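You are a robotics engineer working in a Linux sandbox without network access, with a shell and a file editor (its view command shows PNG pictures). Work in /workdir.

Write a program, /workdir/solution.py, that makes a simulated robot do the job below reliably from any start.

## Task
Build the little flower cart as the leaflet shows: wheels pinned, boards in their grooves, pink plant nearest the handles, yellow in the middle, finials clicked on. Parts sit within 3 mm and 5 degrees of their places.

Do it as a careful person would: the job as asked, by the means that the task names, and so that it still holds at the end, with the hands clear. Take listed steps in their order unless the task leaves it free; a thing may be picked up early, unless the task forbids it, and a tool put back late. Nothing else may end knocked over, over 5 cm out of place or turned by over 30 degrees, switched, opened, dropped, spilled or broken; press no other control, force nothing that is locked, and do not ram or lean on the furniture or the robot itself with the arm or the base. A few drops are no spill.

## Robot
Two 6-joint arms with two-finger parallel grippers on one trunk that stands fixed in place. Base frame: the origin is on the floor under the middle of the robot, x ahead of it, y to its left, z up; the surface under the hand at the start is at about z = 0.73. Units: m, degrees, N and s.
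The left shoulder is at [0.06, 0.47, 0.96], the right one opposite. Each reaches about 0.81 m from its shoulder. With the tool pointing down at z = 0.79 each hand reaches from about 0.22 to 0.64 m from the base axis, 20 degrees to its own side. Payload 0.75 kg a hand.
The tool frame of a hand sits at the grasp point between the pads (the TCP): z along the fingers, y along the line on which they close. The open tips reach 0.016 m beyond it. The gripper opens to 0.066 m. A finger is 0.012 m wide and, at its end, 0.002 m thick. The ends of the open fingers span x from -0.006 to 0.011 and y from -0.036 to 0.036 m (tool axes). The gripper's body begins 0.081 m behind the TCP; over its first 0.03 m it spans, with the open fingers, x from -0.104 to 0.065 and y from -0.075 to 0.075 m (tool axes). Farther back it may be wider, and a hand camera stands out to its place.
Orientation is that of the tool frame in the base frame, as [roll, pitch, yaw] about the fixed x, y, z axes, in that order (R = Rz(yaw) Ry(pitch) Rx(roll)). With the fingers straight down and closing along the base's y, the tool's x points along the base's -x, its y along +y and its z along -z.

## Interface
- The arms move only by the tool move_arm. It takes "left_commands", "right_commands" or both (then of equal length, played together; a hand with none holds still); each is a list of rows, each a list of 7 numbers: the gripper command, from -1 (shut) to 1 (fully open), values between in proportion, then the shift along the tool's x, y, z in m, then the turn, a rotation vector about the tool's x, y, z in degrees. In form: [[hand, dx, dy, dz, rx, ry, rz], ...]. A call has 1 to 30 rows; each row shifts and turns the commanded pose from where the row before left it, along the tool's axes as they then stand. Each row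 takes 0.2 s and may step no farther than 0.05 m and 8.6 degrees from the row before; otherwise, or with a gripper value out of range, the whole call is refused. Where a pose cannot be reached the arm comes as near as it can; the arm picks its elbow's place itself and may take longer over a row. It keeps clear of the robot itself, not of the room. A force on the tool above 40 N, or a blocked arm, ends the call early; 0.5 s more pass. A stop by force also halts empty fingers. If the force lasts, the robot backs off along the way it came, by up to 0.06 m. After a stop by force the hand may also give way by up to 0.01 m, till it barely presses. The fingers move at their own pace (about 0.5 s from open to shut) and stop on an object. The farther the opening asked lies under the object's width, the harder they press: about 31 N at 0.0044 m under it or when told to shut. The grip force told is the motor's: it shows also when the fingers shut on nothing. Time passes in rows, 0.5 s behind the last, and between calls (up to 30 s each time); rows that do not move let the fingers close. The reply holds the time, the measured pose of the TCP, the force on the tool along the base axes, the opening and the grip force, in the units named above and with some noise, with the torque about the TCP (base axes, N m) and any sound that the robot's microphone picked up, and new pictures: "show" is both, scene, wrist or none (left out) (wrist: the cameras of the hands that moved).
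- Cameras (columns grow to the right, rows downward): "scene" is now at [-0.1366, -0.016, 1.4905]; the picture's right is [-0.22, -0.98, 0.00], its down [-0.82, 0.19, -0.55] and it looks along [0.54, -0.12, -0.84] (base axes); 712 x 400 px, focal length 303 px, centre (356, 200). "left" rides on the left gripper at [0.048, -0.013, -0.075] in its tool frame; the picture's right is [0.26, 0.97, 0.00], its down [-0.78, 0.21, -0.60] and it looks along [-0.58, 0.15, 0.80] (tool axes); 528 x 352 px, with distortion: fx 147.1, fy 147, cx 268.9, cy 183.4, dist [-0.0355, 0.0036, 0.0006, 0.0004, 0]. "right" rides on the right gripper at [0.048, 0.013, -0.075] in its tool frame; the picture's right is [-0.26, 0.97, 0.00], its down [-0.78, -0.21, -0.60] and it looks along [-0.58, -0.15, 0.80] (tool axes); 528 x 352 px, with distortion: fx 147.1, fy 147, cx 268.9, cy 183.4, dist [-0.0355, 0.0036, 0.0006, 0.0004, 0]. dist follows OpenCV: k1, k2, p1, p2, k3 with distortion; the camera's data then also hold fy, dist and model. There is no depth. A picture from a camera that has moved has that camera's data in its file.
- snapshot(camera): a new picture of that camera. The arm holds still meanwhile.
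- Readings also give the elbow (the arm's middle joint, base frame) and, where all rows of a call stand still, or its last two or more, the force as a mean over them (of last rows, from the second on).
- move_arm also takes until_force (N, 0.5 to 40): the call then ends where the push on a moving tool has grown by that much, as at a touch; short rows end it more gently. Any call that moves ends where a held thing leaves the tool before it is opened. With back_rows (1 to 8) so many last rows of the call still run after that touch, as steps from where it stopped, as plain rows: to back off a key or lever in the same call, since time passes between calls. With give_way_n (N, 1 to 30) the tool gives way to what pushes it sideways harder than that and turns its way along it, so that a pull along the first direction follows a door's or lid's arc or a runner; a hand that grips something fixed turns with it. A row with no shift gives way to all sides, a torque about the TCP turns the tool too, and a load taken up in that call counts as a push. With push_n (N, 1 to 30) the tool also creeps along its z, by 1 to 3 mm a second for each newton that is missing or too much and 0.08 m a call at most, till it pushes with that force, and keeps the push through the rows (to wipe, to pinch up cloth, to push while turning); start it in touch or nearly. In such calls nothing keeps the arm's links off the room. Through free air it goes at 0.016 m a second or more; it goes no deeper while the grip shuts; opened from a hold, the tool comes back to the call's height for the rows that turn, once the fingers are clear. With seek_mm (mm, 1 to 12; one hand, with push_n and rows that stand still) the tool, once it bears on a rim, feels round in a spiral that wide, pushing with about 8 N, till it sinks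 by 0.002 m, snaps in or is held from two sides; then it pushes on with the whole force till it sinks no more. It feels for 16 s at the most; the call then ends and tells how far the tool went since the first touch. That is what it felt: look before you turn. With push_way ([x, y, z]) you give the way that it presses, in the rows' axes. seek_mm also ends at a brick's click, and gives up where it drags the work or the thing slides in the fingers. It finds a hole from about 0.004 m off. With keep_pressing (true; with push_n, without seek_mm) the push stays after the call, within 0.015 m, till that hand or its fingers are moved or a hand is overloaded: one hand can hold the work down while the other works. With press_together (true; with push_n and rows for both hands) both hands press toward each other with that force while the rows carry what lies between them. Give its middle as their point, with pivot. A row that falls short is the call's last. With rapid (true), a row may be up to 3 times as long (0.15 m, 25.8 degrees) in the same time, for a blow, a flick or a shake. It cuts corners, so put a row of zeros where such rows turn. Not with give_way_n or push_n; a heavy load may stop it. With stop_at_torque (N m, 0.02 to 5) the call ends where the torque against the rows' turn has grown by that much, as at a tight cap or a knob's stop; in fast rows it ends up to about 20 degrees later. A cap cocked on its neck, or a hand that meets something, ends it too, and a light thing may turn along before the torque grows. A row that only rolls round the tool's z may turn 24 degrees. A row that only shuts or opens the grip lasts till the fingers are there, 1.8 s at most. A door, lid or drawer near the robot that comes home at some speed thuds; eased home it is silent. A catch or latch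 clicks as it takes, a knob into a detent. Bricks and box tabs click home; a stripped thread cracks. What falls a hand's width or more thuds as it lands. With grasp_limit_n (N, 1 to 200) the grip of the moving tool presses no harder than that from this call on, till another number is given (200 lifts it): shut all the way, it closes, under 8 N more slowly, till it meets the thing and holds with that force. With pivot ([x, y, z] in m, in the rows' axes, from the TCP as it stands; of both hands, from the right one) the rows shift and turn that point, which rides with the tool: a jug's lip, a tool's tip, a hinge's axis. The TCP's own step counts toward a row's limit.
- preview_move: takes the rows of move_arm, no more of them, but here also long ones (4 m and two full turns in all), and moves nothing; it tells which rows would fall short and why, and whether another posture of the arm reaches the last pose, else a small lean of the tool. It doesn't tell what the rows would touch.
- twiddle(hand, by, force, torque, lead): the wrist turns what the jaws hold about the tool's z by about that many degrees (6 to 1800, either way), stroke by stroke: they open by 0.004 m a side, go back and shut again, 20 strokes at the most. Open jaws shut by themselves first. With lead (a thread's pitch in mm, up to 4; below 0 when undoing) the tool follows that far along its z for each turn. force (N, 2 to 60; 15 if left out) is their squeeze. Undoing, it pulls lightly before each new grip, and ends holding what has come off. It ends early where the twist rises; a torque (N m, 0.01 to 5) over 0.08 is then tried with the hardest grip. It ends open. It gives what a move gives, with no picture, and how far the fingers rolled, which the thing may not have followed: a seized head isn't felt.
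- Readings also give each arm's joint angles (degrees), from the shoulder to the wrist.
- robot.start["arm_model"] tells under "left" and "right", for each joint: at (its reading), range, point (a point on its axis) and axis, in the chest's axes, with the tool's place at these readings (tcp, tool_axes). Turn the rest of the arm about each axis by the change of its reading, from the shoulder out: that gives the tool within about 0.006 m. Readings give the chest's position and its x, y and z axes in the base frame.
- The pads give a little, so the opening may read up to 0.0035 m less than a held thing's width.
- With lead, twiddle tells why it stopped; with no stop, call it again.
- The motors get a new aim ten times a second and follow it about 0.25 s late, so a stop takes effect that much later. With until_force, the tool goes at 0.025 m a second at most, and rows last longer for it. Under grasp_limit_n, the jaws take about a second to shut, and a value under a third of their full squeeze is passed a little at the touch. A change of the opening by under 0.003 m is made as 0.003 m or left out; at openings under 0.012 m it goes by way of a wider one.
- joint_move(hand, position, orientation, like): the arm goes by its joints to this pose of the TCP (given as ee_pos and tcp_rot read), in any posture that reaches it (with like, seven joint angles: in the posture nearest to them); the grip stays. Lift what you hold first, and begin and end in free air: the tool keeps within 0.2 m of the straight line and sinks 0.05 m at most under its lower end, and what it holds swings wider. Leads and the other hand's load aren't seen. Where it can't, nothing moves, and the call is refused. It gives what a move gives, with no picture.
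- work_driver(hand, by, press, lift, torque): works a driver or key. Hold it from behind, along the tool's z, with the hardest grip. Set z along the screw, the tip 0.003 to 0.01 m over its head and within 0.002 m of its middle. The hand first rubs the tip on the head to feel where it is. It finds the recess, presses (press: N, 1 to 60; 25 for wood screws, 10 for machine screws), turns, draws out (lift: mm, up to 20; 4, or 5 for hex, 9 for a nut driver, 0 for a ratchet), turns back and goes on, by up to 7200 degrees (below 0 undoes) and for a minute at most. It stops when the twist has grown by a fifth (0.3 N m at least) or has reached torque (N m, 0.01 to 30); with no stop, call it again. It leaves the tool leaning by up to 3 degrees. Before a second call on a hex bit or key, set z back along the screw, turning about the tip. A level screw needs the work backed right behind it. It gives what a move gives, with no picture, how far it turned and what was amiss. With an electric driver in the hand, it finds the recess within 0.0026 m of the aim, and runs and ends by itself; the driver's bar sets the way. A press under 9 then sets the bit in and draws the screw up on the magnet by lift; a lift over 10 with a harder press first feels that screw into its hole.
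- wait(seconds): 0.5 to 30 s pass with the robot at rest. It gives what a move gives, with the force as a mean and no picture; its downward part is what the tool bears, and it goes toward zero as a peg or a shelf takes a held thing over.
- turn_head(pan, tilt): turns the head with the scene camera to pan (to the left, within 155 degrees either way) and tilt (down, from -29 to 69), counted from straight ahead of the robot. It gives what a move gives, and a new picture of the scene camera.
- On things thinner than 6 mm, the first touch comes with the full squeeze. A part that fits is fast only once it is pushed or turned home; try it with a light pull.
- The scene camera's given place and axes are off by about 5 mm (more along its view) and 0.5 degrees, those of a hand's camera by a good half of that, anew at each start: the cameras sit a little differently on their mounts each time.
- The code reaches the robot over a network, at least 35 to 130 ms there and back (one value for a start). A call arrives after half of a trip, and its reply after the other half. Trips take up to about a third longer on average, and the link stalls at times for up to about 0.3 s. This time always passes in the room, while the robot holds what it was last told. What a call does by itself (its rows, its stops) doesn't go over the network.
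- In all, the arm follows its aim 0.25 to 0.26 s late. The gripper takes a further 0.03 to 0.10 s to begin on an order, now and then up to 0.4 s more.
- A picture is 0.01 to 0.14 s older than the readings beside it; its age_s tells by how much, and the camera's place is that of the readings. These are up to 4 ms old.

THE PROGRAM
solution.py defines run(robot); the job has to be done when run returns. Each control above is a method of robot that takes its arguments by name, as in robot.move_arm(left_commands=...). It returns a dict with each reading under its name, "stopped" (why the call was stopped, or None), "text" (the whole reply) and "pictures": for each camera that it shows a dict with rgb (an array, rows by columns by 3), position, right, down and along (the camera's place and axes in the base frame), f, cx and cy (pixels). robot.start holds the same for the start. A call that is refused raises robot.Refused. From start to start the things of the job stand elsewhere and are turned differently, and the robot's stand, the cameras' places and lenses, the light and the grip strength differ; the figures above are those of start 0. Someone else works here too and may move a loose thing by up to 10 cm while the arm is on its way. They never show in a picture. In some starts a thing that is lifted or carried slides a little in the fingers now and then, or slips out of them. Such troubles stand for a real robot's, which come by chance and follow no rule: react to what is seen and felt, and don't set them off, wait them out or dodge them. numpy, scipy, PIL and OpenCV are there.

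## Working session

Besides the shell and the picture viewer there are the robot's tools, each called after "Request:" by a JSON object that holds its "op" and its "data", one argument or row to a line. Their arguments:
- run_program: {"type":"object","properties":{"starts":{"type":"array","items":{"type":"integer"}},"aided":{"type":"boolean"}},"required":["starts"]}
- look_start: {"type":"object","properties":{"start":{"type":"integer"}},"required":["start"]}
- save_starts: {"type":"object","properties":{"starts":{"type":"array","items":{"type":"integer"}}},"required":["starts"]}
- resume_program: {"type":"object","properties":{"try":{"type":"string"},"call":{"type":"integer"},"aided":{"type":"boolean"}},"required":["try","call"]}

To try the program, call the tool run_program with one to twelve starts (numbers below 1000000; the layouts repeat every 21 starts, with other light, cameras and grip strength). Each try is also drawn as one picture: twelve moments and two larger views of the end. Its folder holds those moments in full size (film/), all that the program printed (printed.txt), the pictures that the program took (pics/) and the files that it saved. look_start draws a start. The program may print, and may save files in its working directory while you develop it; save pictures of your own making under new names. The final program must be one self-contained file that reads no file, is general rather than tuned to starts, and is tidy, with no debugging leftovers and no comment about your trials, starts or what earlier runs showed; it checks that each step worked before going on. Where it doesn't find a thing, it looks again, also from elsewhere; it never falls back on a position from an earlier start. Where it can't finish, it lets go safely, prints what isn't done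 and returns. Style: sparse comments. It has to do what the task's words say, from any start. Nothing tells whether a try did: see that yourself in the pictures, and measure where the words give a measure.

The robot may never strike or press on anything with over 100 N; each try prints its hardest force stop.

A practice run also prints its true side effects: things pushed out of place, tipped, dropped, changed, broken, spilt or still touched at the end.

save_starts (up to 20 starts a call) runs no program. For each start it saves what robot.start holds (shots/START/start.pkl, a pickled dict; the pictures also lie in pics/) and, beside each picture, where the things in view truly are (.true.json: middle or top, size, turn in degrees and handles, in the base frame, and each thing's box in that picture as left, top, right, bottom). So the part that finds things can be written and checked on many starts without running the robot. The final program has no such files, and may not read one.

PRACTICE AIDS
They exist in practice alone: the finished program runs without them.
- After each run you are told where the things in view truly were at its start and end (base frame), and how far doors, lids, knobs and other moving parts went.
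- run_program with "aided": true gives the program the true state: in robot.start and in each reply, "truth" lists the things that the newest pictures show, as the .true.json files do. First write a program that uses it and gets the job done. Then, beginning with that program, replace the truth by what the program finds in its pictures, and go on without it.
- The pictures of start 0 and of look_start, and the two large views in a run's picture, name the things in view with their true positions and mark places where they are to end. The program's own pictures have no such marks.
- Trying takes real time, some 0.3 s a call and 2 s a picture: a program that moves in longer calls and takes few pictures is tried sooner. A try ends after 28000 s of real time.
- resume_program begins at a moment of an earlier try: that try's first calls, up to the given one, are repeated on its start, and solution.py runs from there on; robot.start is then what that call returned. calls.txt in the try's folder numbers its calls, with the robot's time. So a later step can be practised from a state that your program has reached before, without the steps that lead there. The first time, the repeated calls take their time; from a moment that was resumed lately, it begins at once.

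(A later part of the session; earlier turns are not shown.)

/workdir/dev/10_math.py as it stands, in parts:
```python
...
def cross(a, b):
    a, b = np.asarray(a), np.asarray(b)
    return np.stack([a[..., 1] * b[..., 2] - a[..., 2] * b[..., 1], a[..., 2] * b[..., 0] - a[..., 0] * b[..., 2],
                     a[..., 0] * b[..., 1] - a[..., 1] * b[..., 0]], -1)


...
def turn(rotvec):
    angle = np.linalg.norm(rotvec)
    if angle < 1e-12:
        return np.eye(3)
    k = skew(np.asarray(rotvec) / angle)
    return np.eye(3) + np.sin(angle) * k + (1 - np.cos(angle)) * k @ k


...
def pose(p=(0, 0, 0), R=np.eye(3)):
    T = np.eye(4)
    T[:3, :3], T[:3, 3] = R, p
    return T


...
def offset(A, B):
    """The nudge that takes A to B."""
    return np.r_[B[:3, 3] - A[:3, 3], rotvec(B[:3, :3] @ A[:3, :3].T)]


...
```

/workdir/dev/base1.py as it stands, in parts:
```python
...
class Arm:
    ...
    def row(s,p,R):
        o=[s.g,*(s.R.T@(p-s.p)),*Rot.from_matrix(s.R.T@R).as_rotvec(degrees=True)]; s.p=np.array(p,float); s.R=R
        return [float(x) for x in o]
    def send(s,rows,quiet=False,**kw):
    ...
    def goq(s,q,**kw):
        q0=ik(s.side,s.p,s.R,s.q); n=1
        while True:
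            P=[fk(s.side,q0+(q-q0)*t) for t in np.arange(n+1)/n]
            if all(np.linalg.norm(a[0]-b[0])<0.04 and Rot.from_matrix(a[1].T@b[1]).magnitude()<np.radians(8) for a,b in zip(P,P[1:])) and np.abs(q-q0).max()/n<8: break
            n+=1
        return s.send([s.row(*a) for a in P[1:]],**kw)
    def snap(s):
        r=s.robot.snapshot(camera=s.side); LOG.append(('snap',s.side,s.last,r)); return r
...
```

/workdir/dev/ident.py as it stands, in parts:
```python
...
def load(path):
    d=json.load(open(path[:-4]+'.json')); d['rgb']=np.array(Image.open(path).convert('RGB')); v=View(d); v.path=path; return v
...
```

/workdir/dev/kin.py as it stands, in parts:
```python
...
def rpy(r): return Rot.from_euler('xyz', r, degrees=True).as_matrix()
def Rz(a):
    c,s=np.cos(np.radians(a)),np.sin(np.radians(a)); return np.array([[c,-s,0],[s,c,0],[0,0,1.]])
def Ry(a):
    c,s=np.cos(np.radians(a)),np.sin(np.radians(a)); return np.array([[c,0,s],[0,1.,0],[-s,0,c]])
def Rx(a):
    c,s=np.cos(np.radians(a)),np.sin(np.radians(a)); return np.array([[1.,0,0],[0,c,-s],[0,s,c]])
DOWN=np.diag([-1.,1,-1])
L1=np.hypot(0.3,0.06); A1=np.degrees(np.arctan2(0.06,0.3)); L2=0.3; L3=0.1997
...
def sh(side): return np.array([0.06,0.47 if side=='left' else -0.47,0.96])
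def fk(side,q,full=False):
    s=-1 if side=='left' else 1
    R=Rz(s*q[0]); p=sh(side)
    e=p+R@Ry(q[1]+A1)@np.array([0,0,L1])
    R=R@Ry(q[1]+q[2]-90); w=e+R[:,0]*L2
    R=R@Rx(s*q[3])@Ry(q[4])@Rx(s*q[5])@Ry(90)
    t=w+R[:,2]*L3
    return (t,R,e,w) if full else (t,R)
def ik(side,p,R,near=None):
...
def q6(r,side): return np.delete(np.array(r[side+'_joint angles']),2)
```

View /workdir/pics/a.png

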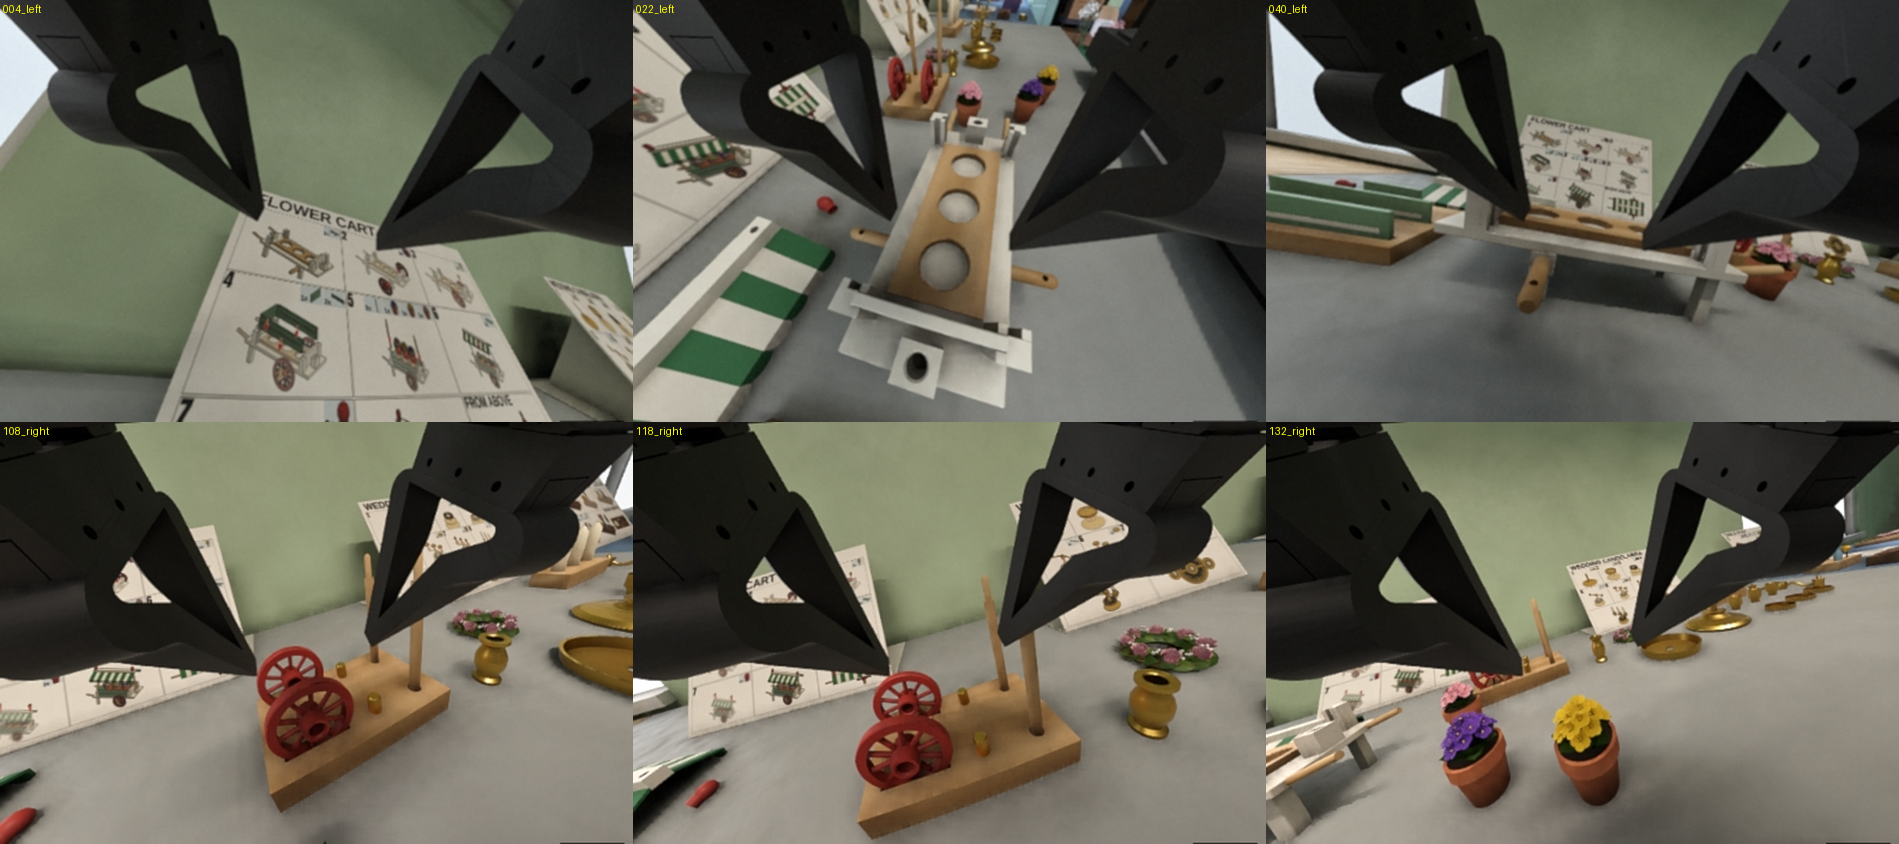

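```bash
cd /workdir; cat > dev/t4.py <<'E'
exec(open('/workdir/dev/ident.py').read()); exec(open('/workdir/dev/kin.py').read())
from scipy.optimize import least_squares
np.set_printoptions(precision=2,suppress=True,linewidth=200)
D='/workdir/runs/004_start0/'
P,poses,cams=pickle.load(open('/workdir/dev/ba2.pkl','rb'))
LOG=pickle.load(open(D+'log.pkl','rb'))
snaps=[l for l in LOG if l[0]=='snap']
names=sorted(n[-13:-4].lstrip('/') if 'right' in n else n[-12:-4] for n in glob.glob(D+'pics/*.png') if '000_' not in n)
print(len(snaps),len(names))
data={'left':[],'right':[]}
for n,(_,side,last,r) in zip(names,snaps):
    if n not in cams or n[:3] in('040','042'): continue
    v=load(D+'pics/'+n+'.png'); q=q6(last,side); T=pose(last[side+'_ee_pos'],rpy(last[side+'_tcp_rot']))
    data[side].append((n,q,T,v.told,cams[n],last))
def chain(side,q):
    s=-1 if side=='left' else 1
    R0=Rz(s*q[0]); p=sh(side); e=p+R0@Ry(q[1]+A1)@np.array([0,0,L1]); R=R0@Ry(q[1]+q[2]-90); w=e+R[:,0]*L2
    R3=R@Rx(s*q[3]); R4=R3@Ry(q[4]); 
    return np.array([p,p,e,w,w,w]),np.array([s*EZ,R0[:,1],R0[:,1],s*R[:,0],R3[:,1],s*R4[:,0]])
def grav(side,q):
    t,R,e,w=fk(side,q,True); pts,ax=chain(side,q); p=sh(side)
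    ms=[(0.8,(p+e)*0.3+e*0.4,1),(0.35,e+(w-e)*0.35,2),(0.4,e+(w-e)*0.8,3),(0.1,w+R[:,2]*0.05,4),(0.55,w+R[:,2]*0.11-R[:,0]*0.01,5)]
    return np.array([sum(np.cross(c-pts[j],[0,0,-9.81*m])@ax[j] for m,c,k in ms if k>=j) for j in range(6)])
for side in data:
    print(side, 'mount',[offset(inv(data[side][0][2])@data[side][0][3],inv(d[2])@d[3]).round(4)*1000 for d in data[side][:3]])
    def res(x,mode,show=False):
        out=[]
        for n,q,T,told,true,last in data[side]:
            g=grav(side,q); dq=x[:6]+(x[12:18]*g if 'k' in mode else 0)+(x[18:24]*np.tanh(g/0.05) if 'b' in mode else 0)
            A=pose(*fk(side,q)); B=pose(*fk(side,q+dq))
            C=B@inv(A)@told; C=C@pose(x[6:9]*MM,turn(x[9:12]*DEG))
            o=offset(C,true); o=np.r_[o[:3]/MM,o[3:]/DEG]; out.append(o*[1,1,1,2,2,2])
            if show: print(n,q,g,o)
        return np.r_[np.concatenate(out),x[:6]/10,x[6:9]/3,x[9:12]/0.5,x[12:]/3]
    for mode in ('','k','b','kb'):
        s=least_squares(res,np.zeros(24),args=(mode,),loss='soft_l1'); r=res(s.x,mode)[:-24].reshape(-1,6)/[1,1,1,2,2,2]
        print(mode,'rms',r.std(0),'med',np.median(abs(r),0),'\n  dq',s.x[:6],'cam',s.x[6:12],'k',s.x[12:18],'b',s.x[18:])
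    res(s.x,mode,True)
E
python dev/t4.py
```

```text
39 39
left mount [array([0., 0., 0., 0., 0., 0.]), array([ 0.3,  0.1,  0.2,  3.2,  0.2, -0.3]), array([ 0.2, -1.2,  0.4, -0.3, -3.2, -1.3])]
 rms [0.5  0.28 0.47 0.17 0.27 0.13] med [0.18 0.2  0.35 0.15 0.09 0.08] 
  dq [ 0.05  0.18 -0.42 -0.32  0.73 -1.54] cam [ 3.56 -2.03  1.86  0.11 -0.06 -0.1 ] k [0. 0. 0. 0. 0. 0.] b [0. 0. 0. 0. 0. 0.]
k rms [0.5  0.3  0.42 0.18 0.26 0.13] med [0.23 0.21 0.36 0.15 0.08 0.08] 
  dq [ 0.05 -0.03 -0.06 -0.31  0.78 -1.55] cam [ 3.57 -2.19  1.93  0.1  -0.05 -0.09] k [-0.    0.03 -0.14  0.04  0.1   0.02] b [0. 0. 0. 0. 0. 0.]
b rms [0.5  0.27 0.47 0.18 0.27 0.12] med [0.19 0.21 0.35 0.16 0.09 0.08] 
  dq [ 0.05  0.17 -0.4  -0.32  0.75 -1.54] cam [ 3.59 -2.07  1.75  0.14 -0.05 -0.09] k [ 0.  0. -0. -0. -0. -0.] b [ 0.    0.02 -0.04 -0.05 -0.04  0.25]
kb rms [0.51 0.3  0.42 0.17 0.26 0.12] med [0.22 0.19 0.38 0.17 0.08 0.07] 
  dq [ 0.04 -0.07 -0.04 -0.31  0.8  -1.56] cam [ 3.62 -2.37  1.87  0.15 -0.03 -0.08] k [-0.    0.03 -0.15  0.47  0.25  0.01] b [ 0.   -0.01 -0.   -0.14 -0.07  0.27]
015_left [43.8 46.4 55.2  0.6 78.  -1.4] [ 0.    8.18  3.21 -0.01  0.06  0.  ] [-0.12 -0.07  0.23 -0.25  0.01  0.01]
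017_left [ 50.7  53.7  41.3  -0.4  80.1 -39.2] [ 0.    8.63  3.3  -0.03  0.1  -0.  ] [ 0.2   0.18  0.7  -0.23 -0.08  0.03]
019_left [42.6 47.  56.9  0.2 77.2 42.2] [ 0.    8.15  3.15  0.03  0.03 -0.  ] [-0.15  0.2   0.44 -0.09  0.03 -0.03]
022_left [ 45.2  46.6  57.6   0.3  77.  -44.6] [ 0.    8.13  3.14 -0.04  0.02  0.  ] [ 0.09  0.7   0.13 -0.19 -0.11 -0.01]
025_left [ 28.4  29.6  97.8  52.3  45.9 -97. ] [ 0.    6.61  2.76 -0.32 -0.07  0.  ] [ 0.24 -0.18 -0.46  0.03 -0.05 -0.07]
027_left [ 61.5  26.9 103.1 123.8 -37.2 -86.7] [ 0.    6.38  2.74  0.27  0.03 -0.  ] [ 0.2   0.7   0.59 -0.16  0.1  -0.16]
030_left [ 43.9  18.3 117.5  11.3   4.6 -11.3] [ 0.    5.6   2.69 -0.01  0.44  0.  ] [-0.46 -0.4  -0.01 -0.44  0.19  0.32]
032_left [41.3 40.5 70.1  2.  49.5 -4.7] [ 0.    7.9   3.28 -0.02  0.27  0.  ] [ 0.2   0.32 -0.2  -0.13 -0.05 -0.02]
034_left [ 51.3  39.4  80.3  14.3  23.  -20.1] [ 0.    7.78  3.23 -0.06  0.41  0.  ] [-0.23  0.11  0.55 -0.19  0.   -0.06]
045_left [50.9 45.  67.   0.5 67.8  5.8] [0.   7.93 3.04 0.   0.06 0.  ] [ 0.25  0.31  0.66 -0.22  0.14 -0.16]
050_left [ 36.8  12.6 138.   77.2 -22.2 -46.4] [0.   4.33 1.95 0.13 0.3  0.  ] [ 0.25 -0.1   0.41 -0.03  0.06 -0.08]
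052_left [20.4 31.  92.3  1.3 56.4 19.5] [0.   6.7  2.74 0.01 0.05 0.  ] [-0.19  0.14 -0.11 -0.04  0.13 -0.02]
055_left [   1.    25.8  109.7   42.3   48.  -109. ] [ 0.    5.86  2.31 -0.26 -0.13  0.  ] [ 0.12 -0.25 -0.08  0.26  0.23  0.11]
057_left [ 26.7  23.8 119.4  92.4 -16.1 -71.2] [0.   5.71 2.33 0.12 0.14 0.  ] [-0.02  0.05  0.12 -0.01  0.19 -0.21]
060_left [  20.6   32.    88.4    1.    59.4 -149.7] [ 0.    6.76  2.73 -0.03 -0.04 -0.  ] [-0.2  -0.18 -0.35 -0.19  0.03  0.01]
065_left [18.5 40.  75.9  2.1 38.8 -2.8] [ 0.    7.81  3.22 -0.01  0.32  0.  ] [-0.23 -0.15 -0.46  0.07 -0.01 -0.03]
067_left [ 29.7  44.5  69.9 -20.9  40.9  42.6] [0.   8.11 3.25 0.16 0.27 0.  ] [-0.37 -0.27 -0.03 -0.22  0.09 -0.01]
070_left [  0.6  44.8  74.1  47.6  55.1 -95.4] [ 0.    7.86  2.98 -0.37 -0.04 -0.  ] [-0.24 -0.33 -0.25  0.18  0.03  0.17]
075_left [-0.7 50.9 63.8  1.2 65.2 -1.4] [ 0.    8.18  2.98 -0.01  0.05  0.  ] [ 0.1   0.1  -0.42  0.11  0.08 -0.07]
077_left [ -0.5  51.   64.6   1.1  64.7 -60.5] [ 0.    8.13  2.92 -0.05  0.02  0.  ] [ 0.28  0.05  0.04  0.19 -0.07  0.07]
080_left [-1.1 51.  65.3  1.2 64.3 58.1] [0.   8.11 2.9  0.03 0.02 0.  ] [ 2.14  0.4  -0.67  0.08  1.19 -0.22]
082_left [ -1.1  51.   67.2   1.1  63.2 118. ] [ 0.    8.    2.79  0.03 -0.04 -0.  ] [ 0.53 -0.27 -0.78  0.1   0.36 -0.12]
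right mount [array([0., 0., 0., 0., 0., 0.]), array([-0.7, -0.3,  0.3,  1.7, -1.2,  1.2]), array([-0.9,  0.2,  0.1, -1.7,  0.6,  0.4])]
 rms [1.76 1.55 1.35 0.16 0.36 0.2 ] med [1.95 1.42 1.24 0.12 0.22 0.19] 
  dq [-0.3  -0.91  1.25  1.96 -2.11  4.81] cam [-0.3  -1.54 -0.81 -0.15  0.58  0.4 ] k [0. 0. 0. 0. 0. 0.] b [0. 0. 0. 0. 0. 0.]
k rms [1.76 1.31 1.12 0.18 0.39 0.24] med [1.77 0.81 0.76 0.15 0.25 0.13] 
  dq [-0.33 -1.4   0.78  2.07 -2.09  4.63] cam [ 0.19 -1.67  0.35 -0.37  0.62  0.39] k [-0.    0.04  0.22  1.16  1.   -0.02] b [0. 0. 0. 0. 0. 0.]
b rms [1.66 1.43 1.33 0.15 0.42 0.2 ] med [1.83 1.34 1.27 0.12 0.28 0.13] 
  dq [-0.3  -0.8   1.11  1.9  -2.16  4.85] cam [-0.02 -1.3  -0.6  -0.32  0.74  0.44] k [ 0. -0.  0. -0.  0. -0.] b [-0.   -0.07  0.1   0.13  0.35 -0.17]
kb rms [1.78 1.32 1.13 0.18 0.38 0.23] med [1.63 0.91 0.74 0.13 0.23 0.15] 
  dq [-0.34 -1.33  0.68  2.13 -2.06  4.6 ] cam [ 0.06 -1.85  0.29 -0.31  0.54  0.36] k [-0.    0.05  0.24  1.48  1.47 -0.02] b [-0.   -0.12  0.06 -0.16 -0.24 -0.34]
090_right [47.1 48.7 50.5 -0.3 75.7  2.1] [ 0.    8.38  3.28  0.01  0.11 -0.  ] [-2.41  0.09 -0.4   0.38 -0.23 -0.03]
094_right [ 32.5  31.   92.4  50.4  44.7 -91.3] [ 0.    6.89  2.93 -0.32 -0.01 -0.  ] [-1.63 -0.19 -0.37  0.12 -0.5  -0.39]
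099_right [ 60.6  29.1  95.9 128.  -39.4 -92.2] [ 0.    6.74  2.92  0.29 -0.02  0.  ] [-2.61  1.61  0.81 -0.01  0.06 -0.15]
104_right [  53.5   39.8   72.1  172.9  -38.5 -167.1] [ 0.    7.93  3.35  0.05 -0.36 -0.  ] [-2.39  0.91  1.02  0.36 -0.11 -0.01]
108_right [  33.8   27.4   96.7  142.1  -31.  -117.3] [ 0.    6.69  3.01  0.19 -0.19  0.  ] [-0.36 -1.57 -0.38 -0.13  0.25 -0.02]
113_right [26.1 39.9 66.9  1.  63.3 -4.2] [ 0.    7.83  3.24 -0.01  0.16  0.  ] [-0.38 -2.35 -0.74  0.22 -0.21  0.09]
118_right [ 24.5  20.7 106.8 -24.4  19.9  35.4] [0.   6.07 2.95 0.08 0.34 0.  ] [ 1.28 -0.61  0.46  0.32 -0.15  0.17]
122_right [ 22.4  10.5 116.5 -74.2  17.4  88.8] [0.   5.24 3.06 0.16 0.02 0.  ] [ 2.71 -1.75  2.06  0.13  0.86  0.36]
127_right [15.7 29.5 71.6 -2.5 69.  16.3] [0.   7.16 3.32 0.04 0.16 0.  ] [ 0.21 -2.57 -0.9  -0.03 -0.35  0.11]
132_right [ 55.9  -3.6 158.6  82.8 -35.9 -35.1] [0.   2.43 1.64 0.17 0.4  0.  ] [-3.11  0.84  0.2  -0.13  0.01  0.16]
136_right [ 26.5   6.9 126.3   0.2  46.3  26.3] [0.   4.24 2.4  0.02 0.05 0.  ] [ 0.82 -0.26 -2.49  0.18  0.52 -0.43]
```

```bash
cd /workdir; cat dev/kin.py dev/base1.py > solution.py; cat >> solution.py <<'E'
def run(robot):
    L=Arm(robot,'left'); R=Arm(robot,'right'); S=[]
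    def both(ql,qr,n=1,**kw):
        rows={}
        for A,q in((L,ql),(R,qr)):
            q0=ik(A.side,A.p,A.R,q); rows[A.side+'_commands']=[A.row(*fk(A.side,q0+(q-q0)*t)) for t in np.arange(1,n+1)/n]
        r=robot.move_arm(**rows,**kw); S.append(('move',ql.copy(),qr.copy(),{k:v for k,v in r.items() if k not in('pictures','truth')})); return r
    def wait(t):
        r=robot.wait(seconds=t); S.append(('wait',S[-1][1],S[-1][2],{k:v for k,v in r.items() if k not in('pictures','truth')}))
    for k,(pl,Rl) in enumerate([((0.50,0.25,0.93),Rz(-25)@Ry(-20)@DOWN),((0.33,0.3,0.93),Rz(20)@Ry(-10)@DOWN)]):
        ql=ik('left',np.array(pl),Rl); M=np.diag([1.,-1,1]); qr=ik('right',M@pl,M@Rl@M)
        L.goq(ql); R.goq(qr); both(ql,qr); wait(1); wait(3); wait(10)
        seq=[0.4,0.8,1.2,1.6,2.0,2.4,2.5,2.6,2.7,2.8,2.4,2.0,1.6,1.2,0.8,0.4,0,-0.4,-0.8,-0.9,-1.0,-1.1,-1.2,2.0,-1.2,2.0]
        for i,d in enumerate(seq):
            both(ql+d,qr+d)
            if i in(9,13,22,23,25): wait(1); wait(4)
    print(r_text:=S[-1][3]['text'])
    # fingers
    L.goq(ik('left',np.array([0.3,0.55,0.9]),Ry(25)@DOWN)); R.goq(ik('right',np.array([0.33,-0.5,0.9]),Ry(25)@DOWN))
    for g in (1,0.5,0,-0.5,-0.8,-1):
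        for A in (L,R):
            A.g=g; r=A.send([A.row(A.p,A.R)]*4,quiet=True); A.snap(); print(g,A.side,r[A.side+'_finger_gap'],r[A.side+'_finger_force'])
    L.g=R.g=0.0
    L.goq(ik('left',np.array([0.3,0.4,1.05]),DOWN)); R.goq(ik('right',np.array([0.33,-0.4,1.05]),DOWN))
    R.goq(ik('right',np.array([0.45,-0.16,1.0]),Rz(90)@Ry(-55)@DOWN))
    for roll in (0,45,90,135,170,-45,-90):
        L.goq(ik('left',np.array([0.45,0.0,0.98]),Rz(-50)@Ry(-15)@DOWN@Rz(roll),np.array([0,0,90,0,60,0])))
        L.snap(); R.snap()
    pickle.dump(LOG,open('log.pkl','wb')); pickle.dump(S,open('servo.pkl','wb'))
E
python - <<'E'
exec(open('/workdir/solution.py').read())
for roll in (0,45,90,135,170,-45,-90): print(ik('left',np.array([0.45,0.0,0.98]),Rz(-50)@Ry(-15)@DOWN@Rz(roll),np.array([0,0,90,0,60,0])))
print(ik('right',np.array([0.45,-0.16,1.0]),Rz(90)@Ry(-55)@DOWN), ik('left',np.array([0.3,0.55,0.9]),Ry(25)@DOWN))
E
```

```text
[50.34362629 48.77437    29.62730067 -0.08909348 86.59859104  0.33720378]
[ 50.34362629  48.77437     29.62730067  -0.08909348  86.59859104
 -44.66279622]
[ 5.03436263e+01  4.87743700e+01  2.96273007e+01 -8.90934810e-02
  8.65985910e+01 -8.96627962e+01]
[ 5.03436263e+01  4.87743700e+01  2.96273007e+01 -8.90934810e-02
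  8.65985910e+01 -1.34662796e+02]
[ 5.03436263e+01  4.87743700e+01  2.96273007e+01 -8.90934810e-02
  8.65985910e+01 -1.69662796e+02]
[50.34362629 48.77437    29.62730067 -0.08909348 86.59859104 45.33720378]
[ 5.03436263e+01  4.87743700e+01  2.96273007e+01 -8.90934810e-02
  8.65985910e+01  9.03372038e+01]
[ 20.57733759  16.01605909  96.99190032  61.55597916  60.71244303
 -98.87868669] [-13.85337228   5.46067647 119.50812777  -5.90807136  79.44461845
 -11.51288115]
```

```bash
cd /workdir; sed -i "s/R.goq(ik('right',np.array(\[0.45,-0.16,1.0\]),Rz(90)@Ry(-55)@DOWN))/R.g=1.0; R.goq(ik('right',np.array([0.40,-0.19,1.10]),Rz(75)@Ry(-90)@DOWN))/" solution.py; python - <<'E'
exec(open('/workdir/solution.py').read())
print(ik('right',np.array([0.40,-0.19,1.10]),Rz(75)@Ry(-90)@DOWN))
E
grep -n "0.40,-0.19" solution.py
```

```text
[  16.81047767   -2.14872071  124.84113467  108.52243952   63.66572097
 -127.06162496]
114:    R.g=1.0; R.goq(ik('right',np.array([0.40,-0.19,1.10]),Rz(75)@Ry(-90)@DOWN))
```

Request:
{"op": "run_program", "data": {
  "starts": [0],
  "aided": true
}}

```text
start 0: the program crashed; ended at 58 s after 36 calls; force stops 0; side effects: none; picture: runs/005_start0/film.png
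truly, at the start (base frame, m): cart chassis middle [0.443, 0.021, 0.777], turned 89.0 degrees; side board middle [0.423, 0.309, 0.755], turned -87.0 degrees; side board middle [0.473, 0.312, 0.755], turned -87.0 degrees; tail board middle [0.522, 0.315, 0.755], turned -87.0 degrees; cart wheel middle [0.552, -0.227, 0.782], turned -88.0 degrees; canopy pole middle [0.557, -0.336, 0.813], turned -88.0 degrees; cart wheel middle [0.612, -0.224, 0.782], turned -88.0 degrees; canopy pole middle [0.617, -0.334, 0.813], turned -88.0 degrees; striped canopy middle [0.625, 0.213, 0.754], turned -93.0 degrees; pink potted plant middle [0.468, -0.198, 0.766], turned -85.0 degrees; yellow potted plant middle [0.321, -0.331, 0.766], turned -66.0 degrees; purple potted plant middle [0.361, -0.244, 0.766], turned 62.0 degrees; ball finial middle [0.597, 0.479, 0.739], turned -61.0 degrees; ball finial middle [0.607, 0.045, 0.739], turned 159.0 degrees; board rack middle [0.473, 0.312, 0.739], turned -87.0 degrees; wheel rack middle [0.584, -0.27, 0.743], turned -88.0 degrees
truly, at the end (base frame, m): cart chassis middle [0.443, 0.021, 0.777], turned 89.0 degrees; side board middle [0.423, 0.309, 0.755], turned -87.0 degrees; side board middle [0.473, 0.312, 0.755], turned -87.0 degrees; tail board middle [0.522, 0.315, 0.755], turned -87.0 degrees; cart wheel middle [0.552, -0.227, 0.782], turned -88.0 degrees; linch pin middle [0.554, -0.286, 0.756], turned -88.0 degrees; canopy pole middle [0.557, -0.336, 0.813], turned -88.0 degrees; cart wheel middle [0.612, -0.224, 0.782], turned -88.0 degrees; linch pin middle [0.614, -0.284, 0.756], turned -88.0 degrees; canopy pole middle [0.617, -0.334, 0.813], turned -88.0 degrees; striped canopy middle [0.625, 0.213, 0.754],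 turned -93.0 degrees; pink potted plant middle [0.468, -0.198, 0.766], turned -85.0 degrees; yellow potted plant middle [0.321, -0.331, 0.766], turned -66.0 degrees; purple potted plant middle [0.361, -0.244, 0.766], turned 62.0 degrees; ball finial middle [0.597, 0.479, 0.739], turned -61.0 degrees; ball finial middle [0.607, 0.045, 0.739], turned 159.0 degrees
left cmd [0.5  0.25 0.93] err [-0.9 -1.1 -8.5] [-0.1  1.4  0.1] F [9.2, -4.7, -0.8] J [26.7 18.2 94.4  0.  48.6  1.9] None
right cmd [ 0.5  -0.25  0.93] err [-4.1 -1.7  0.9] [-0.1  0.7 -0.2] F [-7.0, -3.9, 0.5] J [26.8 16.6 95.1 -0.7 49.   2.4] None
Traceback (most recent call last):
  File "solution.py", line 104, in run
    both(ql+d,qr+d)
    ~~~~^^^^^^^^^^^
  File "solution.py", line 96, in both
    r=robot.move_arm(**rows,**kw); S.append(('move',ql.copy(),qr.copy(),{k:v for k,v in r.items() if k not in('pictures','truth')})); return r
Refused: row 1 steps farther than a row can; nothing moved
```

```bash
cd /workdir; sed -i "s/            both(ql+d,qr+d)/            both(ql+d,qr+d,n=2 if i>22 else 1)/" solution.py
```

```text
(no output)
```

Request:
{"op": "run_program", "data": {
  "starts": [0]
}}

```text
start 0: the program ran to its end; ended at 198 s after 134 calls; force stops 0; side effects: none; picture: runs/006_start0/film.png
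truly, at the start (base frame, m): cart chassis middle [0.443, 0.021, 0.777], turned 89.0 degrees; side board middle [0.423, 0.309, 0.755], turned -87.0 degrees; side board middle [0.473, 0.312, 0.755], turned -87.0 degrees; tail board middle [0.522, 0.315, 0.755], turned -87.0 degrees; cart wheel middle [0.552, -0.227, 0.782], turned -88.0 degrees; canopy pole middle [0.557, -0.336, 0.813], turned -88.0 degrees; cart wheel middle [0.612, -0.224, 0.782], turned -88.0 degrees; canopy pole middle [0.617, -0.334, 0.813], turned -88.0 degrees; striped canopy middle [0.625, 0.213, 0.754], turned -93.0 degrees; pink potted plant middle [0.468, -0.198, 0.766], turned -85.0 degrees; yellow potted plant middle [0.321, -0.331, 0.766], turned -66.0 degrees; purple potted plant middle [0.361, -0.244, 0.766], turned 62.0 degrees; ball finial middle [0.597, 0.479, 0.739], turned -61.0 degrees; ball finial middle [0.607, 0.045, 0.739], turned 159.0 degrees; board rack middle [0.473, 0.312, 0.739], turned -87.0 degrees; wheel rack middle [0.584, -0.27, 0.743], turned -88.0 degrees
truly, at the end (base frame, m): cart chassis middle [0.443, 0.021, 0.777], turned 89.0 degrees; side board middle [0.423, 0.309, 0.755], turned -87.0 degrees; side board middle [0.473, 0.312, 0.755], turned -87.0 degrees; tail board middle [0.522, 0.315, 0.755], turned -87.0 degrees; cart wheel middle [0.552, -0.227, 0.782], turned -88.0 degrees; linch pin middle [0.554, -0.286, 0.756], turned -88.0 degrees; canopy pole middle [0.557, -0.336, 0.813], turned -88.0 degrees; cart wheel middle [0.612, -0.224, 0.782], turned -88.0 degrees; linch pin middle [0.614, -0.284, 0.756], turned -88.0 degrees; canopy pole middle [0.617, -0.334, 0.813], turned -88.0 degrees; striped canopy middle [0.625, 0.213, 0.754],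 turned -93.0 degrees; pink potted plant middle [0.468, -0.198, 0.766], turned -85.0 degrees; yellow potted plant middle [0.321, -0.331, 0.766], turned -66.0 degrees; purple potted plant middle [0.361, -0.244, 0.766], turned 62.0 degrees; ball finial middle [0.607, 0.045, 0.739], turned 159.0 degrees; wheel rack middle [0.584, -0.27, 0.743], turned -88.0 degrees
ce: [0.37, 0.33, 1.92]
left_wrist_torque: [-0.05, -0.1, -0.06]
left_finger_gap: 0.0661
left_finger_force: 0.0
left_joint angles: [39.0, -4.0, 0.0, 124.5, -7.8, 59.4, 64.0]
left_elbow: [0.0899, 0.4459, 1.2631]
right_ee_pos: [0.3065, -0.3, 0.9125]
right_tcp_rot: [-176.7, 6.2, 159.1]
right_ft_force: [-0.5, -0.9, 1.3]
right_mean force: [0.03, -0.48, 1.62]
right_wrist_torque: [0.04, -0.14, 0.09]
right_finger_gap: 0.0661
right_finger_force: 0.0
right_joint angles: [39.2, -3.8, 0.0, 124.3, -8.1, 59.5, 64.3]
right_elbow: [0.0911, -0.445, 1.263]
chest position: [-0.0003, 0.0, 0.96]
chest axes: [[1.0, 0.0, 0.0], [0.0, 1.0, 0.0], [0.0, 0.0, 1.0]]
head pan, tilt: [-12.8, 56.7]
left cmd [0.3  0.55 0.9 ] err [-1.1 -3.9 -1.1] [-1.  -0.3 -0.1] F [-6.7, -2.2, -0.2] J [-13.8   5.2 120.   -5.   79.1 -12.2] None
right cmd [ 0.33 -0.5   0.9 ] err [-1.5  1.2  1. ] [ 0.5 -0.4  0.1] F [-6.3, 0.3, 0.3] J [ -4.9   8.4 115.1  -1.6  81.1  -4.6] None
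1 left 0.0661 0.1
1 right 0.0661 0.0
0.5 left 0.05 0.0
0.5 right 0.05 0.1
0 left 0.0329 0.1
0 right 0.0329 0.2
-0.5 left 0.0171 0.1
-0.5 right 0.0171 0.1
-0.8 left 0.0059 0.1
-0.8 right 0.0059 0.1
-1 left 0.0 24.5
-1 right 0.0 24.0
left cmd [0.3  0.4  1.05] err [-1.3  1.6 -2.7] [-0.4  0.7 -0.2] F [0.5, 0.6, -5.1] J [ 15.5 -20.4 113.3   0.6  87.8  15.3] None
right cmd [ 0.33 -0.4   1.05] err [-3.  -4.1 -5.5] [0.2 0.7 0.1] F [0.8, -0.1, -3.6] J [ 13.6 -15.3 109.4   0.4  86.7  13.4] None
right cmd [ 0.4  -0.19  1.1 ] err [-0.  -1.2  4.1] [-0.1 -0.4  0.3] F [0.4, -1.1, 2.3] J [  16.5   -2.4  124.2  107.7   63.9 -126.4] None
left cmd [ 0.45 -0.    0.98] err [-2.6 -2.1  3.9] [-0.2 -0.1 -0. ] F [-10.8, 13.5, -4.7] J [50.7 49.1 28.3 -0.1 87.5  0.6] None
left cmd [ 0.45 -0.    0.98] err [-1.5 -1.3 -3.6] [ 0.3  0.5 -0. ] F [4.3, -6.5, 2.9] J [ 50.5  49.8  28.3   0.   87.5 -44.5] None
left cmd [ 0.45 -0.    0.98] err [-1.1 -1.3 -3.9] [0.3 0.5 0.1] F [4.3, -5.3, 1.9] J [ 50.5  49.8  28.4   0.   87.3 -89.5] None
left cmd [ 0.45 -0.    0.98] err [-1.  -0.9 -7.8] [0.6 0.6 0.1] F [7.3, -8.3, 0.3] J [  50.5   49.8   29.1    0.    86.9 -134.5] None
left cmd [ 0.45 -0.    0.98] err [-0.3 -0.4 -6.5] [ 0.4  0.5 -0.2] F [10.8, -12.4, 4.2] J [ 5.030e+01  4.980e+01  2.890e+01  1.000e-01  8.700e+01 -1.699e+02] None
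left cmd [ 0.45 -0.    0.98] err [-0.   0.1 -2.9] [ 0.5  0.4 -0.2] F [4.6, -4.4, 1.9] J [50.3 49.9 28.1  0.  87.7 45. ] None
left cmd [ 0.45 -0.    0.98] err [ 0.1 -0.4  0. ] [ 0.2  0.2 -0.3] F [-9.4, 11.3, -4.0] J [50.3 49.8 27.6  0.  87.9 90. ] None
```

```bash
cd /workdir; cat > dev/t5.py <<'E'
import pickle
exec(open('/workdir/dev/kin.py').read())
np.set_printoptions(precision=2,suppress=True,linewidth=220,formatter={'float':lambda x:f'{x:6.2f}'})
S=pickle.load(open('/workdir/runs/006_start0/servo.pkl','rb'))
q0=None
for i,(k,ql,qr,r) in enumerate(S):
    if i%40==0: q0=ql; print(ql)
    o=[]
    for side,q in(('left',ql),('right',qr)):
        o.append(ik(side,np.array(r[side+'_ee_pos']),rpy(r[side+'_tcp_rot']),q)-(q-(ql-q0)))
    print(k[0],f"{r['time']:6.1f} {(ql-q0)[0]:5.1f}",o[0],o[1],np.array(r['left_ft_force']).round(0))
E
python dev/t5.py
```

```text
[ 26.82  17.02  94.82  -0.83  48.17   2.26]
m    4.4   0.0 [ -0.09   1.04  -0.17   0.94   0.20  -0.51] [ -0.01  -0.45   0.37   0.21   0.57   0.04] [  8.00  -4.00  -0.00]
w    6.0   0.0 [ -0.08   1.02  -0.15   0.93   0.21  -0.50] [ -0.01  -0.41   0.30   0.21   0.61   0.04] [  8.00  -4.00  -1.00]
w    9.5   0.0 [ -0.10   0.93  -0.13   0.94   0.18  -0.52] [ -0.02  -0.37   0.18   0.16   0.59   0.15] [  6.00  -4.00  -1.00]
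w   20.1   0.0 [ -0.13   0.68   0.05   1.03   0.04  -0.52] [ -0.06  -0.27   0.11   0.17   0.45   0.11] [  4.00  -2.00  -1.00]
m   21.0   0.4 [  0.11   0.69   0.08   1.08   0.39  -0.31] [  0.26  -0.13   0.46   0.32   0.36   0.32] [  2.00  -1.00  -0.00]
m   21.8   0.8 [  0.58   0.66   0.72   1.37   0.46   0.42] [  0.64   0.31   0.68   0.84   0.78   0.44] [  1.00   0.00   1.00]
m   22.5   1.2 [  0.90   0.81   0.79   1.92   1.01   0.48] [  0.95   0.86   0.78   1.33   1.19   0.72] [ -0.00   0.00   3.00]
m   23.3   1.6 [  1.47   1.23   1.17   2.03   1.49   1.08] [  1.46   1.11   1.42   1.58   1.48   1.56] [  1.00  -0.00   3.00]
m   24.1   2.0 [  1.62   1.62   1.40   2.83   2.00   1.23] [  1.83   1.78   1.41   2.02   2.27   1.96] [ -0.00  -1.00   2.00]
m   24.9   2.4 [  2.17   2.04   1.82   2.78   2.33   1.83] [  2.11   2.49   1.55   2.59   2.67   1.91] [  0.00  -1.00   2.00]
m   25.8   2.5 [  2.21   2.11   2.05   3.11   2.41   1.97] [  2.27   2.52   1.87   2.59   2.72   2.08] [  1.00   0.00   3.00]
m   26.6   2.6 [  2.38   2.29   2.25   3.12   2.52   2.14] [  2.35   2.48   2.14   2.94   2.56   2.03] [  1.00   1.00   3.00]
m   27.4   2.7 [  2.37   2.44   2.23   3.48   2.66   2.11] [  2.59   2.57   2.09   2.89   2.92   2.41] [ -0.00   0.00   2.00]
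m   28.2   2.8 [  2.53   2.53   2.19   3.44   2.80   2.40] [  2.56   2.55   2.14   2.94   3.28   2.37] [  0.00   0.00   2.00]
w   29.8   2.8 [  2.62   2.52   2.32   3.43   2.78   2.49] [  2.57   2.65   2.11   2.95   3.30   2.38] [ -1.00   0.00   2.00]
w   34.3   2.8 [  2.62   2.63   2.28   3.48   2.91   2.38] [  2.65   2.73   2.15   2.81   3.30   2.55] [ -2.00   1.00   2.00]
m   35.1   2.4 [  2.49   2.58   2.40   3.26   2.89   1.90] [  2.55   2.74   2.12   2.70   3.23   2.51] [ -2.00   2.00  -0.00]
m   35.9   2.0 [  1.95   2.62   2.11   3.08   2.47   1.45] [  2.13   2.74   1.92   2.28   2.78   2.15] [ -2.00   0.00  -2.00]
m   36.7   1.6 [  1.78   2.57   1.79   2.14   2.11   1.47] [  1.73   2.74   1.79   1.85   2.05   1.80] [  1.00  -0.00  -3.00]
m   37.5   1.2 [  1.29   2.39   1.48   1.93   1.43   1.09] [  1.15   2.43   1.29   1.57   1.81   0.91] [  2.00  -1.00  -4.00]
w   39.1   1.2 [  1.27   2.30   1.31   1.95   1.48   0.96] [  1.13   2.38   1.22   1.56   1.72   0.90] [  5.00  -2.00  -3.00]
w   43.7   1.2 [  1.26   2.16   1.30   1.93   1.34   0.96] [  1.12   2.25   1.11   1.54   1.76   0.90] [  5.00  -3.00  -2.00]
m   44.5   0.8 [  0.68   1.94   1.14   1.69   1.14   0.55] [  0.84   2.19   0.76   1.31   1.29   0.75] [  2.00  -1.00  -4.00]
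m   45.2   0.4 [  0.24   1.45   0.91   1.61   0.59  -0.43] [  0.51   1.64   0.61   0.67   0.73   0.55] [  2.00  -2.00  -3.00]
m   46.0   0.0 [ -0.18   1.04   0.49   1.37   0.44  -0.77] [  0.00   1.50  -0.15   0.49   0.63  -0.31] [  1.00  -1.00  -4.00]
m   46.9  -0.4 [ -0.32   0.67  -0.08   0.39  -0.10  -0.74] [ -0.33   0.72  -0.20  -0.11  -0.11  -0.52] [  5.00  -1.00  -4.00]
m   47.7  -0.8 [ -0.94   0.48  -0.52   0.38  -0.46  -1.32] [ -0.78   0.48  -0.67  -0.19  -0.31  -0.89] [  1.00  -1.00  -5.00]
m   48.5  -0.9 [ -1.01   0.22  -0.46   0.45  -0.57  -1.53] [ -0.79   0.44  -1.00  -0.50  -0.24  -0.88] [  2.00  -2.00  -4.00]
m   49.3  -1.0 [ -1.02   0.21  -0.74  -0.16  -0.58  -1.51] [ -0.84   0.37  -1.12  -0.65  -0.34  -1.01] [  4.00  -2.00  -4.00]
m   50.1  -1.1 [ -1.06   0.19  -0.88  -0.14  -0.62  -1.56] [ -1.10   0.15  -1.21  -0.62  -0.65  -1.36] [  2.00  -2.00  -4.00]
m   51.0  -1.2 [ -1.30   0.02  -1.14  -0.11  -0.79  -1.88] [ -1.13  -0.05  -1.19  -0.86  -0.86  -1.50] [  4.00  -2.00  -3.00]
w   52.6  -1.2 [ -1.32  -0.22  -1.11  -0.24  -1.08  -1.81] [ -1.14  -0.10  -1.19  -0.85  -0.91  -1.51] [  6.00  -2.00  -2.00]
w   57.2  -1.2 [ -1.30  -0.35  -1.11  -0.25  -1.05  -1.79] [ -1.16  -0.19  -1.24  -0.84  -0.99  -1.54] [  5.00  -3.00  -2.00]
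m   58.2   2.0 [  1.88   1.27   1.80   2.46   1.76   1.70] [  1.83   1.45   1.94   1.93   1.80   1.43] [ -0.00  -0.00   2.00]
w   59.8   2.0 [  1.86   1.33   1.91   2.46   1.79   1.79] [  1.86   1.53   2.01   2.07   1.82   1.76] [  1.00  -0.00   3.00]
w   64.4   2.0 [  1.90   1.43   1.91   2.43   1.89   1.95] [  1.84   1.59   2.07   2.09   1.80   1.73] [ -2.00   2.00   1.00]
m   65.5  -1.2 [ -1.24  -0.16  -1.12   0.07  -0.33  -1.58] [ -1.14   0.01  -1.11  -0.68  -0.71  -1.45] [  2.00  -1.00  -4.00]
m   66.5   2.0 [  2.31   1.35   1.43   2.12   2.07   2.16] [  1.77   1.63   1.45   1.94   2.00   1.76] [  1.00  -0.00   2.00]
w   68.1   2.0 [  2.27   1.51   1.47   2.62   2.13   2.00] [  1.78   1.71   1.56   1.97   2.20   1.75] [ -2.00   0.00   2.00]
w   72.7   2.0 [  2.31   1.52   1.60   2.63   2.18   2.05] [  1.78   1.82   1.51   1.99   2.33   1.75] [ -1.00   0.00   1.00]
[ 37.45  -5.22 122.51  -9.97  57.69  62.42]
m   77.9   0.0 [ -0.35   0.37  -0.02   0.57  -0.67  -0.41] [ -0.15   0.39  -0.21  -0.12  -0.23   0.04] [  5.00  -4.00  -1.00]
w   79.5   0.0 [ -0.32   0.37  -0.03   0.51  -0.57  -0.35] [ -0.16   0.44  -0.26  -0.07  -0.10   0.00] [  5.00  -3.00  -1.00]
w   83.0   0.0 [ -0.34   0.26   0.08   0.51  -0.57  -0.36] [ -0.15   0.33  -0.10  -0.08  -0.15   0.02] [  3.00  -2.00  -2.00]
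w   93.6   0.0 [ -0.32   0.07   0.14   0.53  -0.46  -0.47] [ -0.08   0.13   0.04  -0.17  -0.14   0.04] [  3.00  -2.00  -3.00]
m   94.6   0.4 [  0.16   0.18   0.21   0.61   0.07  -0.02] [  0.21   0.17   0.07   0.35   0.24   0.25] [  3.00  -3.00   1.00]
m   95.4   0.8 [  0.50   0.17   0.57   1.09   0.42   0.50] [  0.60   0.37   0.27   0.64   0.85   0.53] [  2.00  -0.00   2.00]
m   96.1   1.2 [  0.65   0.35   1.04   1.59   0.61   0.56] [  1.11   0.77   0.74   1.09   1.35   1.20] [  1.00  -0.00   3.00]
m   96.9   1.6 [  1.32   0.79   1.41   2.01   1.02   1.09] [  1.30   1.28   1.19   1.62   1.59   1.30] [  1.00  -0.00   2.00]
m   97.7   2.0 [  1.64   1.13   1.91   2.20   1.61   1.77] [  1.94   1.45   1.64   1.73   1.89   1.83] [ -1.00   0.00   2.00]
m   98.5   2.4 [  1.80   1.64   2.13   2.83   1.97   1.74] [  2.36   1.90   2.05   2.22   2.27   2.54] [  2.00  -0.00   2.00]
m   99.3   2.5 [  1.94   1.91   2.34   3.01   2.26   1.70] [  2.36   2.07   2.12   2.57   2.50   2.25] [ -1.00   2.00   0.00]
m  100.1   2.6 [  2.14   1.97   2.31   3.02   2.25   1.90] [  2.35   2.10   2.20   2.62   2.52   2.22] [  2.00  -0.00   1.00]
m  100.8   2.7 [  2.32   1.89   2.63   3.01   2.25   2.10] [  2.44   2.11   2.46   2.60   2.49   2.34] [  0.00   0.00   1.00]
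m  101.6   2.8 [  2.32   2.03   2.56   3.23   2.73   2.06] [  2.55   2.14   2.57   2.63   2.63   2.85] [ -0.00   1.00   2.00]
w  103.2   2.8 [  2.36   2.00   2.65   3.23   2.68   2.12] [  2.65   2.14   2.64   2.68   2.69   2.82] [  0.00   0.00   2.00]
w  107.8   2.8 [  2.45   1.96   2.81   3.17   2.65   2.15] [  2.69   2.18   2.64   2.68   2.88   2.85] [  0.00   1.00   1.00]
m  108.7   2.4 [  2.25   2.01   2.74   3.05   2.37   2.02] [  2.52   2.17   2.63   2.59   2.69   2.24] [  0.00  -0.00   0.00]
m  109.5   2.0 [  1.96   1.98   2.58   2.62   2.32   1.56] [  2.12   2.22   2.08   2.24   2.44   2.11] [ -1.00   1.00  -2.00]
m  110.3   1.6 [  1.61   1.68   2.27   2.29   1.74   1.47] [  1.86   1.90   1.90   1.73   1.98   1.71] [  0.00  -0.00  -3.00]
m  111.1   1.2 [  1.23   1.50   1.80   1.97   1.35   0.83] [  1.42   1.84   1.21   1.58   1.92   1.39] [  0.00  -1.00  -3.00]
w  112.7   1.2 [  1.18   1.48   1.71   2.03   1.37   0.83] [  1.43   1.80   1.17   1.53   1.88   1.51] [  1.00  -2.00  -3.00]
w  117.2   1.2 [  1.17   1.39   1.65   1.94   1.26   0.85] [  1.35   1.69   1.07   1.55   1.85   1.41] [  0.00  -2.00  -4.00]
m  118.0   0.8 [  0.92   1.18   1.30   1.47   0.88   0.81] [  0.96   1.30   1.02   1.23   1.25   0.76] [  1.00  -2.00  -3.00]
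m  118.8   0.4 [  0.35   0.82   0.77   1.19   0.56  -0.09] [  0.65   0.93   0.65   0.54   0.79   0.66] [  1.00  -0.00  -4.00]
m  119.6   0.0 [  0.04   0.21   0.52   0.80   0.25  -0.29] [  0.29   0.51   0.25  -0.06   0.31   0.33] [  0.00  -1.00  -4.00]
m  120.4  -0.4 [ -0.55  -0.11   0.27   0.39  -0.37  -1.02] [ -0.24   0.08  -0.14  -0.13   0.06  -0.17] [  0.00  -2.00  -4.00]
m  121.3  -0.8 [ -0.87  -0.51  -0.32  -0.02  -0.47  -1.17] [ -0.50  -0.33  -0.46  -0.59  -0.48  -0.59] [  2.00  -1.00  -4.00]
m  122.0  -0.9 [ -0.94  -0.60  -0.43  -0.19  -0.61  -1.18] [ -0.72  -0.40  -0.82  -0.66  -0.49  -0.84] [ -0.00   1.00  -2.00]
m  122.8  -1.0 [ -0.98  -0.84  -0.54  -0.24  -0.95  -1.06] [ -0.85  -0.43  -0.82  -0.68  -0.63  -0.97] [  2.00  -2.00  -3.00]
m  123.7  -1.1 [ -1.06  -0.87  -0.66  -0.25  -0.95  -1.65] [ -0.94  -0.49  -1.08  -1.10  -0.66  -0.89] [ -1.00   1.00  -3.00]
m  124.4  -1.2 [ -1.18  -0.96  -0.83  -0.75  -1.11  -1.64] [ -0.93  -0.50  -1.20  -1.13  -0.66  -0.88] [  2.00  -2.00  -3.00]
w  126.0  -1.2 [ -1.17  -1.03  -0.82  -0.79  -1.18  -1.62] [ -0.98  -0.58  -1.20  -1.18  -0.71  -0.83] [  2.00  -2.00  -2.00]
w  130.6  -1.2 [ -1.12  -1.09  -0.92  -0.84  -1.13  -1.48] [ -0.96  -0.60  -1.36  -1.21  -0.67  -0.82] [  3.00  -1.00  -2.00]
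m  131.6   2.0 [  1.73   0.84   2.03   2.36   1.50   1.65] [  1.38   1.51   1.56   2.09   1.68   1.27] [  1.00  -0.00   1.00]
w  133.2   2.0 [  1.72   0.88   2.10   2.41   1.54   1.63] [  1.43   1.56   1.73   2.08   1.70   1.35] [  0.00   1.00   2.00]
w  137.7   2.0 [  1.75   1.00   2.22   2.39   1.52   1.70] [  1.42   1.57   1.83   2.12   1.73   1.33] [ -1.00   0.00   2.00]
m  138.7  -1.2 [ -1.06  -0.76  -0.86  -0.62  -0.92  -0.97] [ -1.08  -0.83  -0.53  -1.00  -0.84  -1.04] [  2.00  -1.00  -3.00]
m  139.7   2.0 [  1.58   1.02   1.85   2.05   1.58   1.68] [  1.72   1.31   1.77   1.83   1.75   1.95] [  0.00   0.00   2.00]
w  141.3   2.0 [  1.60   1.15   1.90   2.04   1.63   1.72] [  1.77   1.33   1.84   1.77   1.75   2.05] [  1.00   0.00   2.00]
w  145.8   2.0 [  1.60   1.17   2.09   2.08   1.55   1.72] [  1.81   1.32   1.98   1.82   1.76   2.07] [  1.00   1.00   1.00]
```

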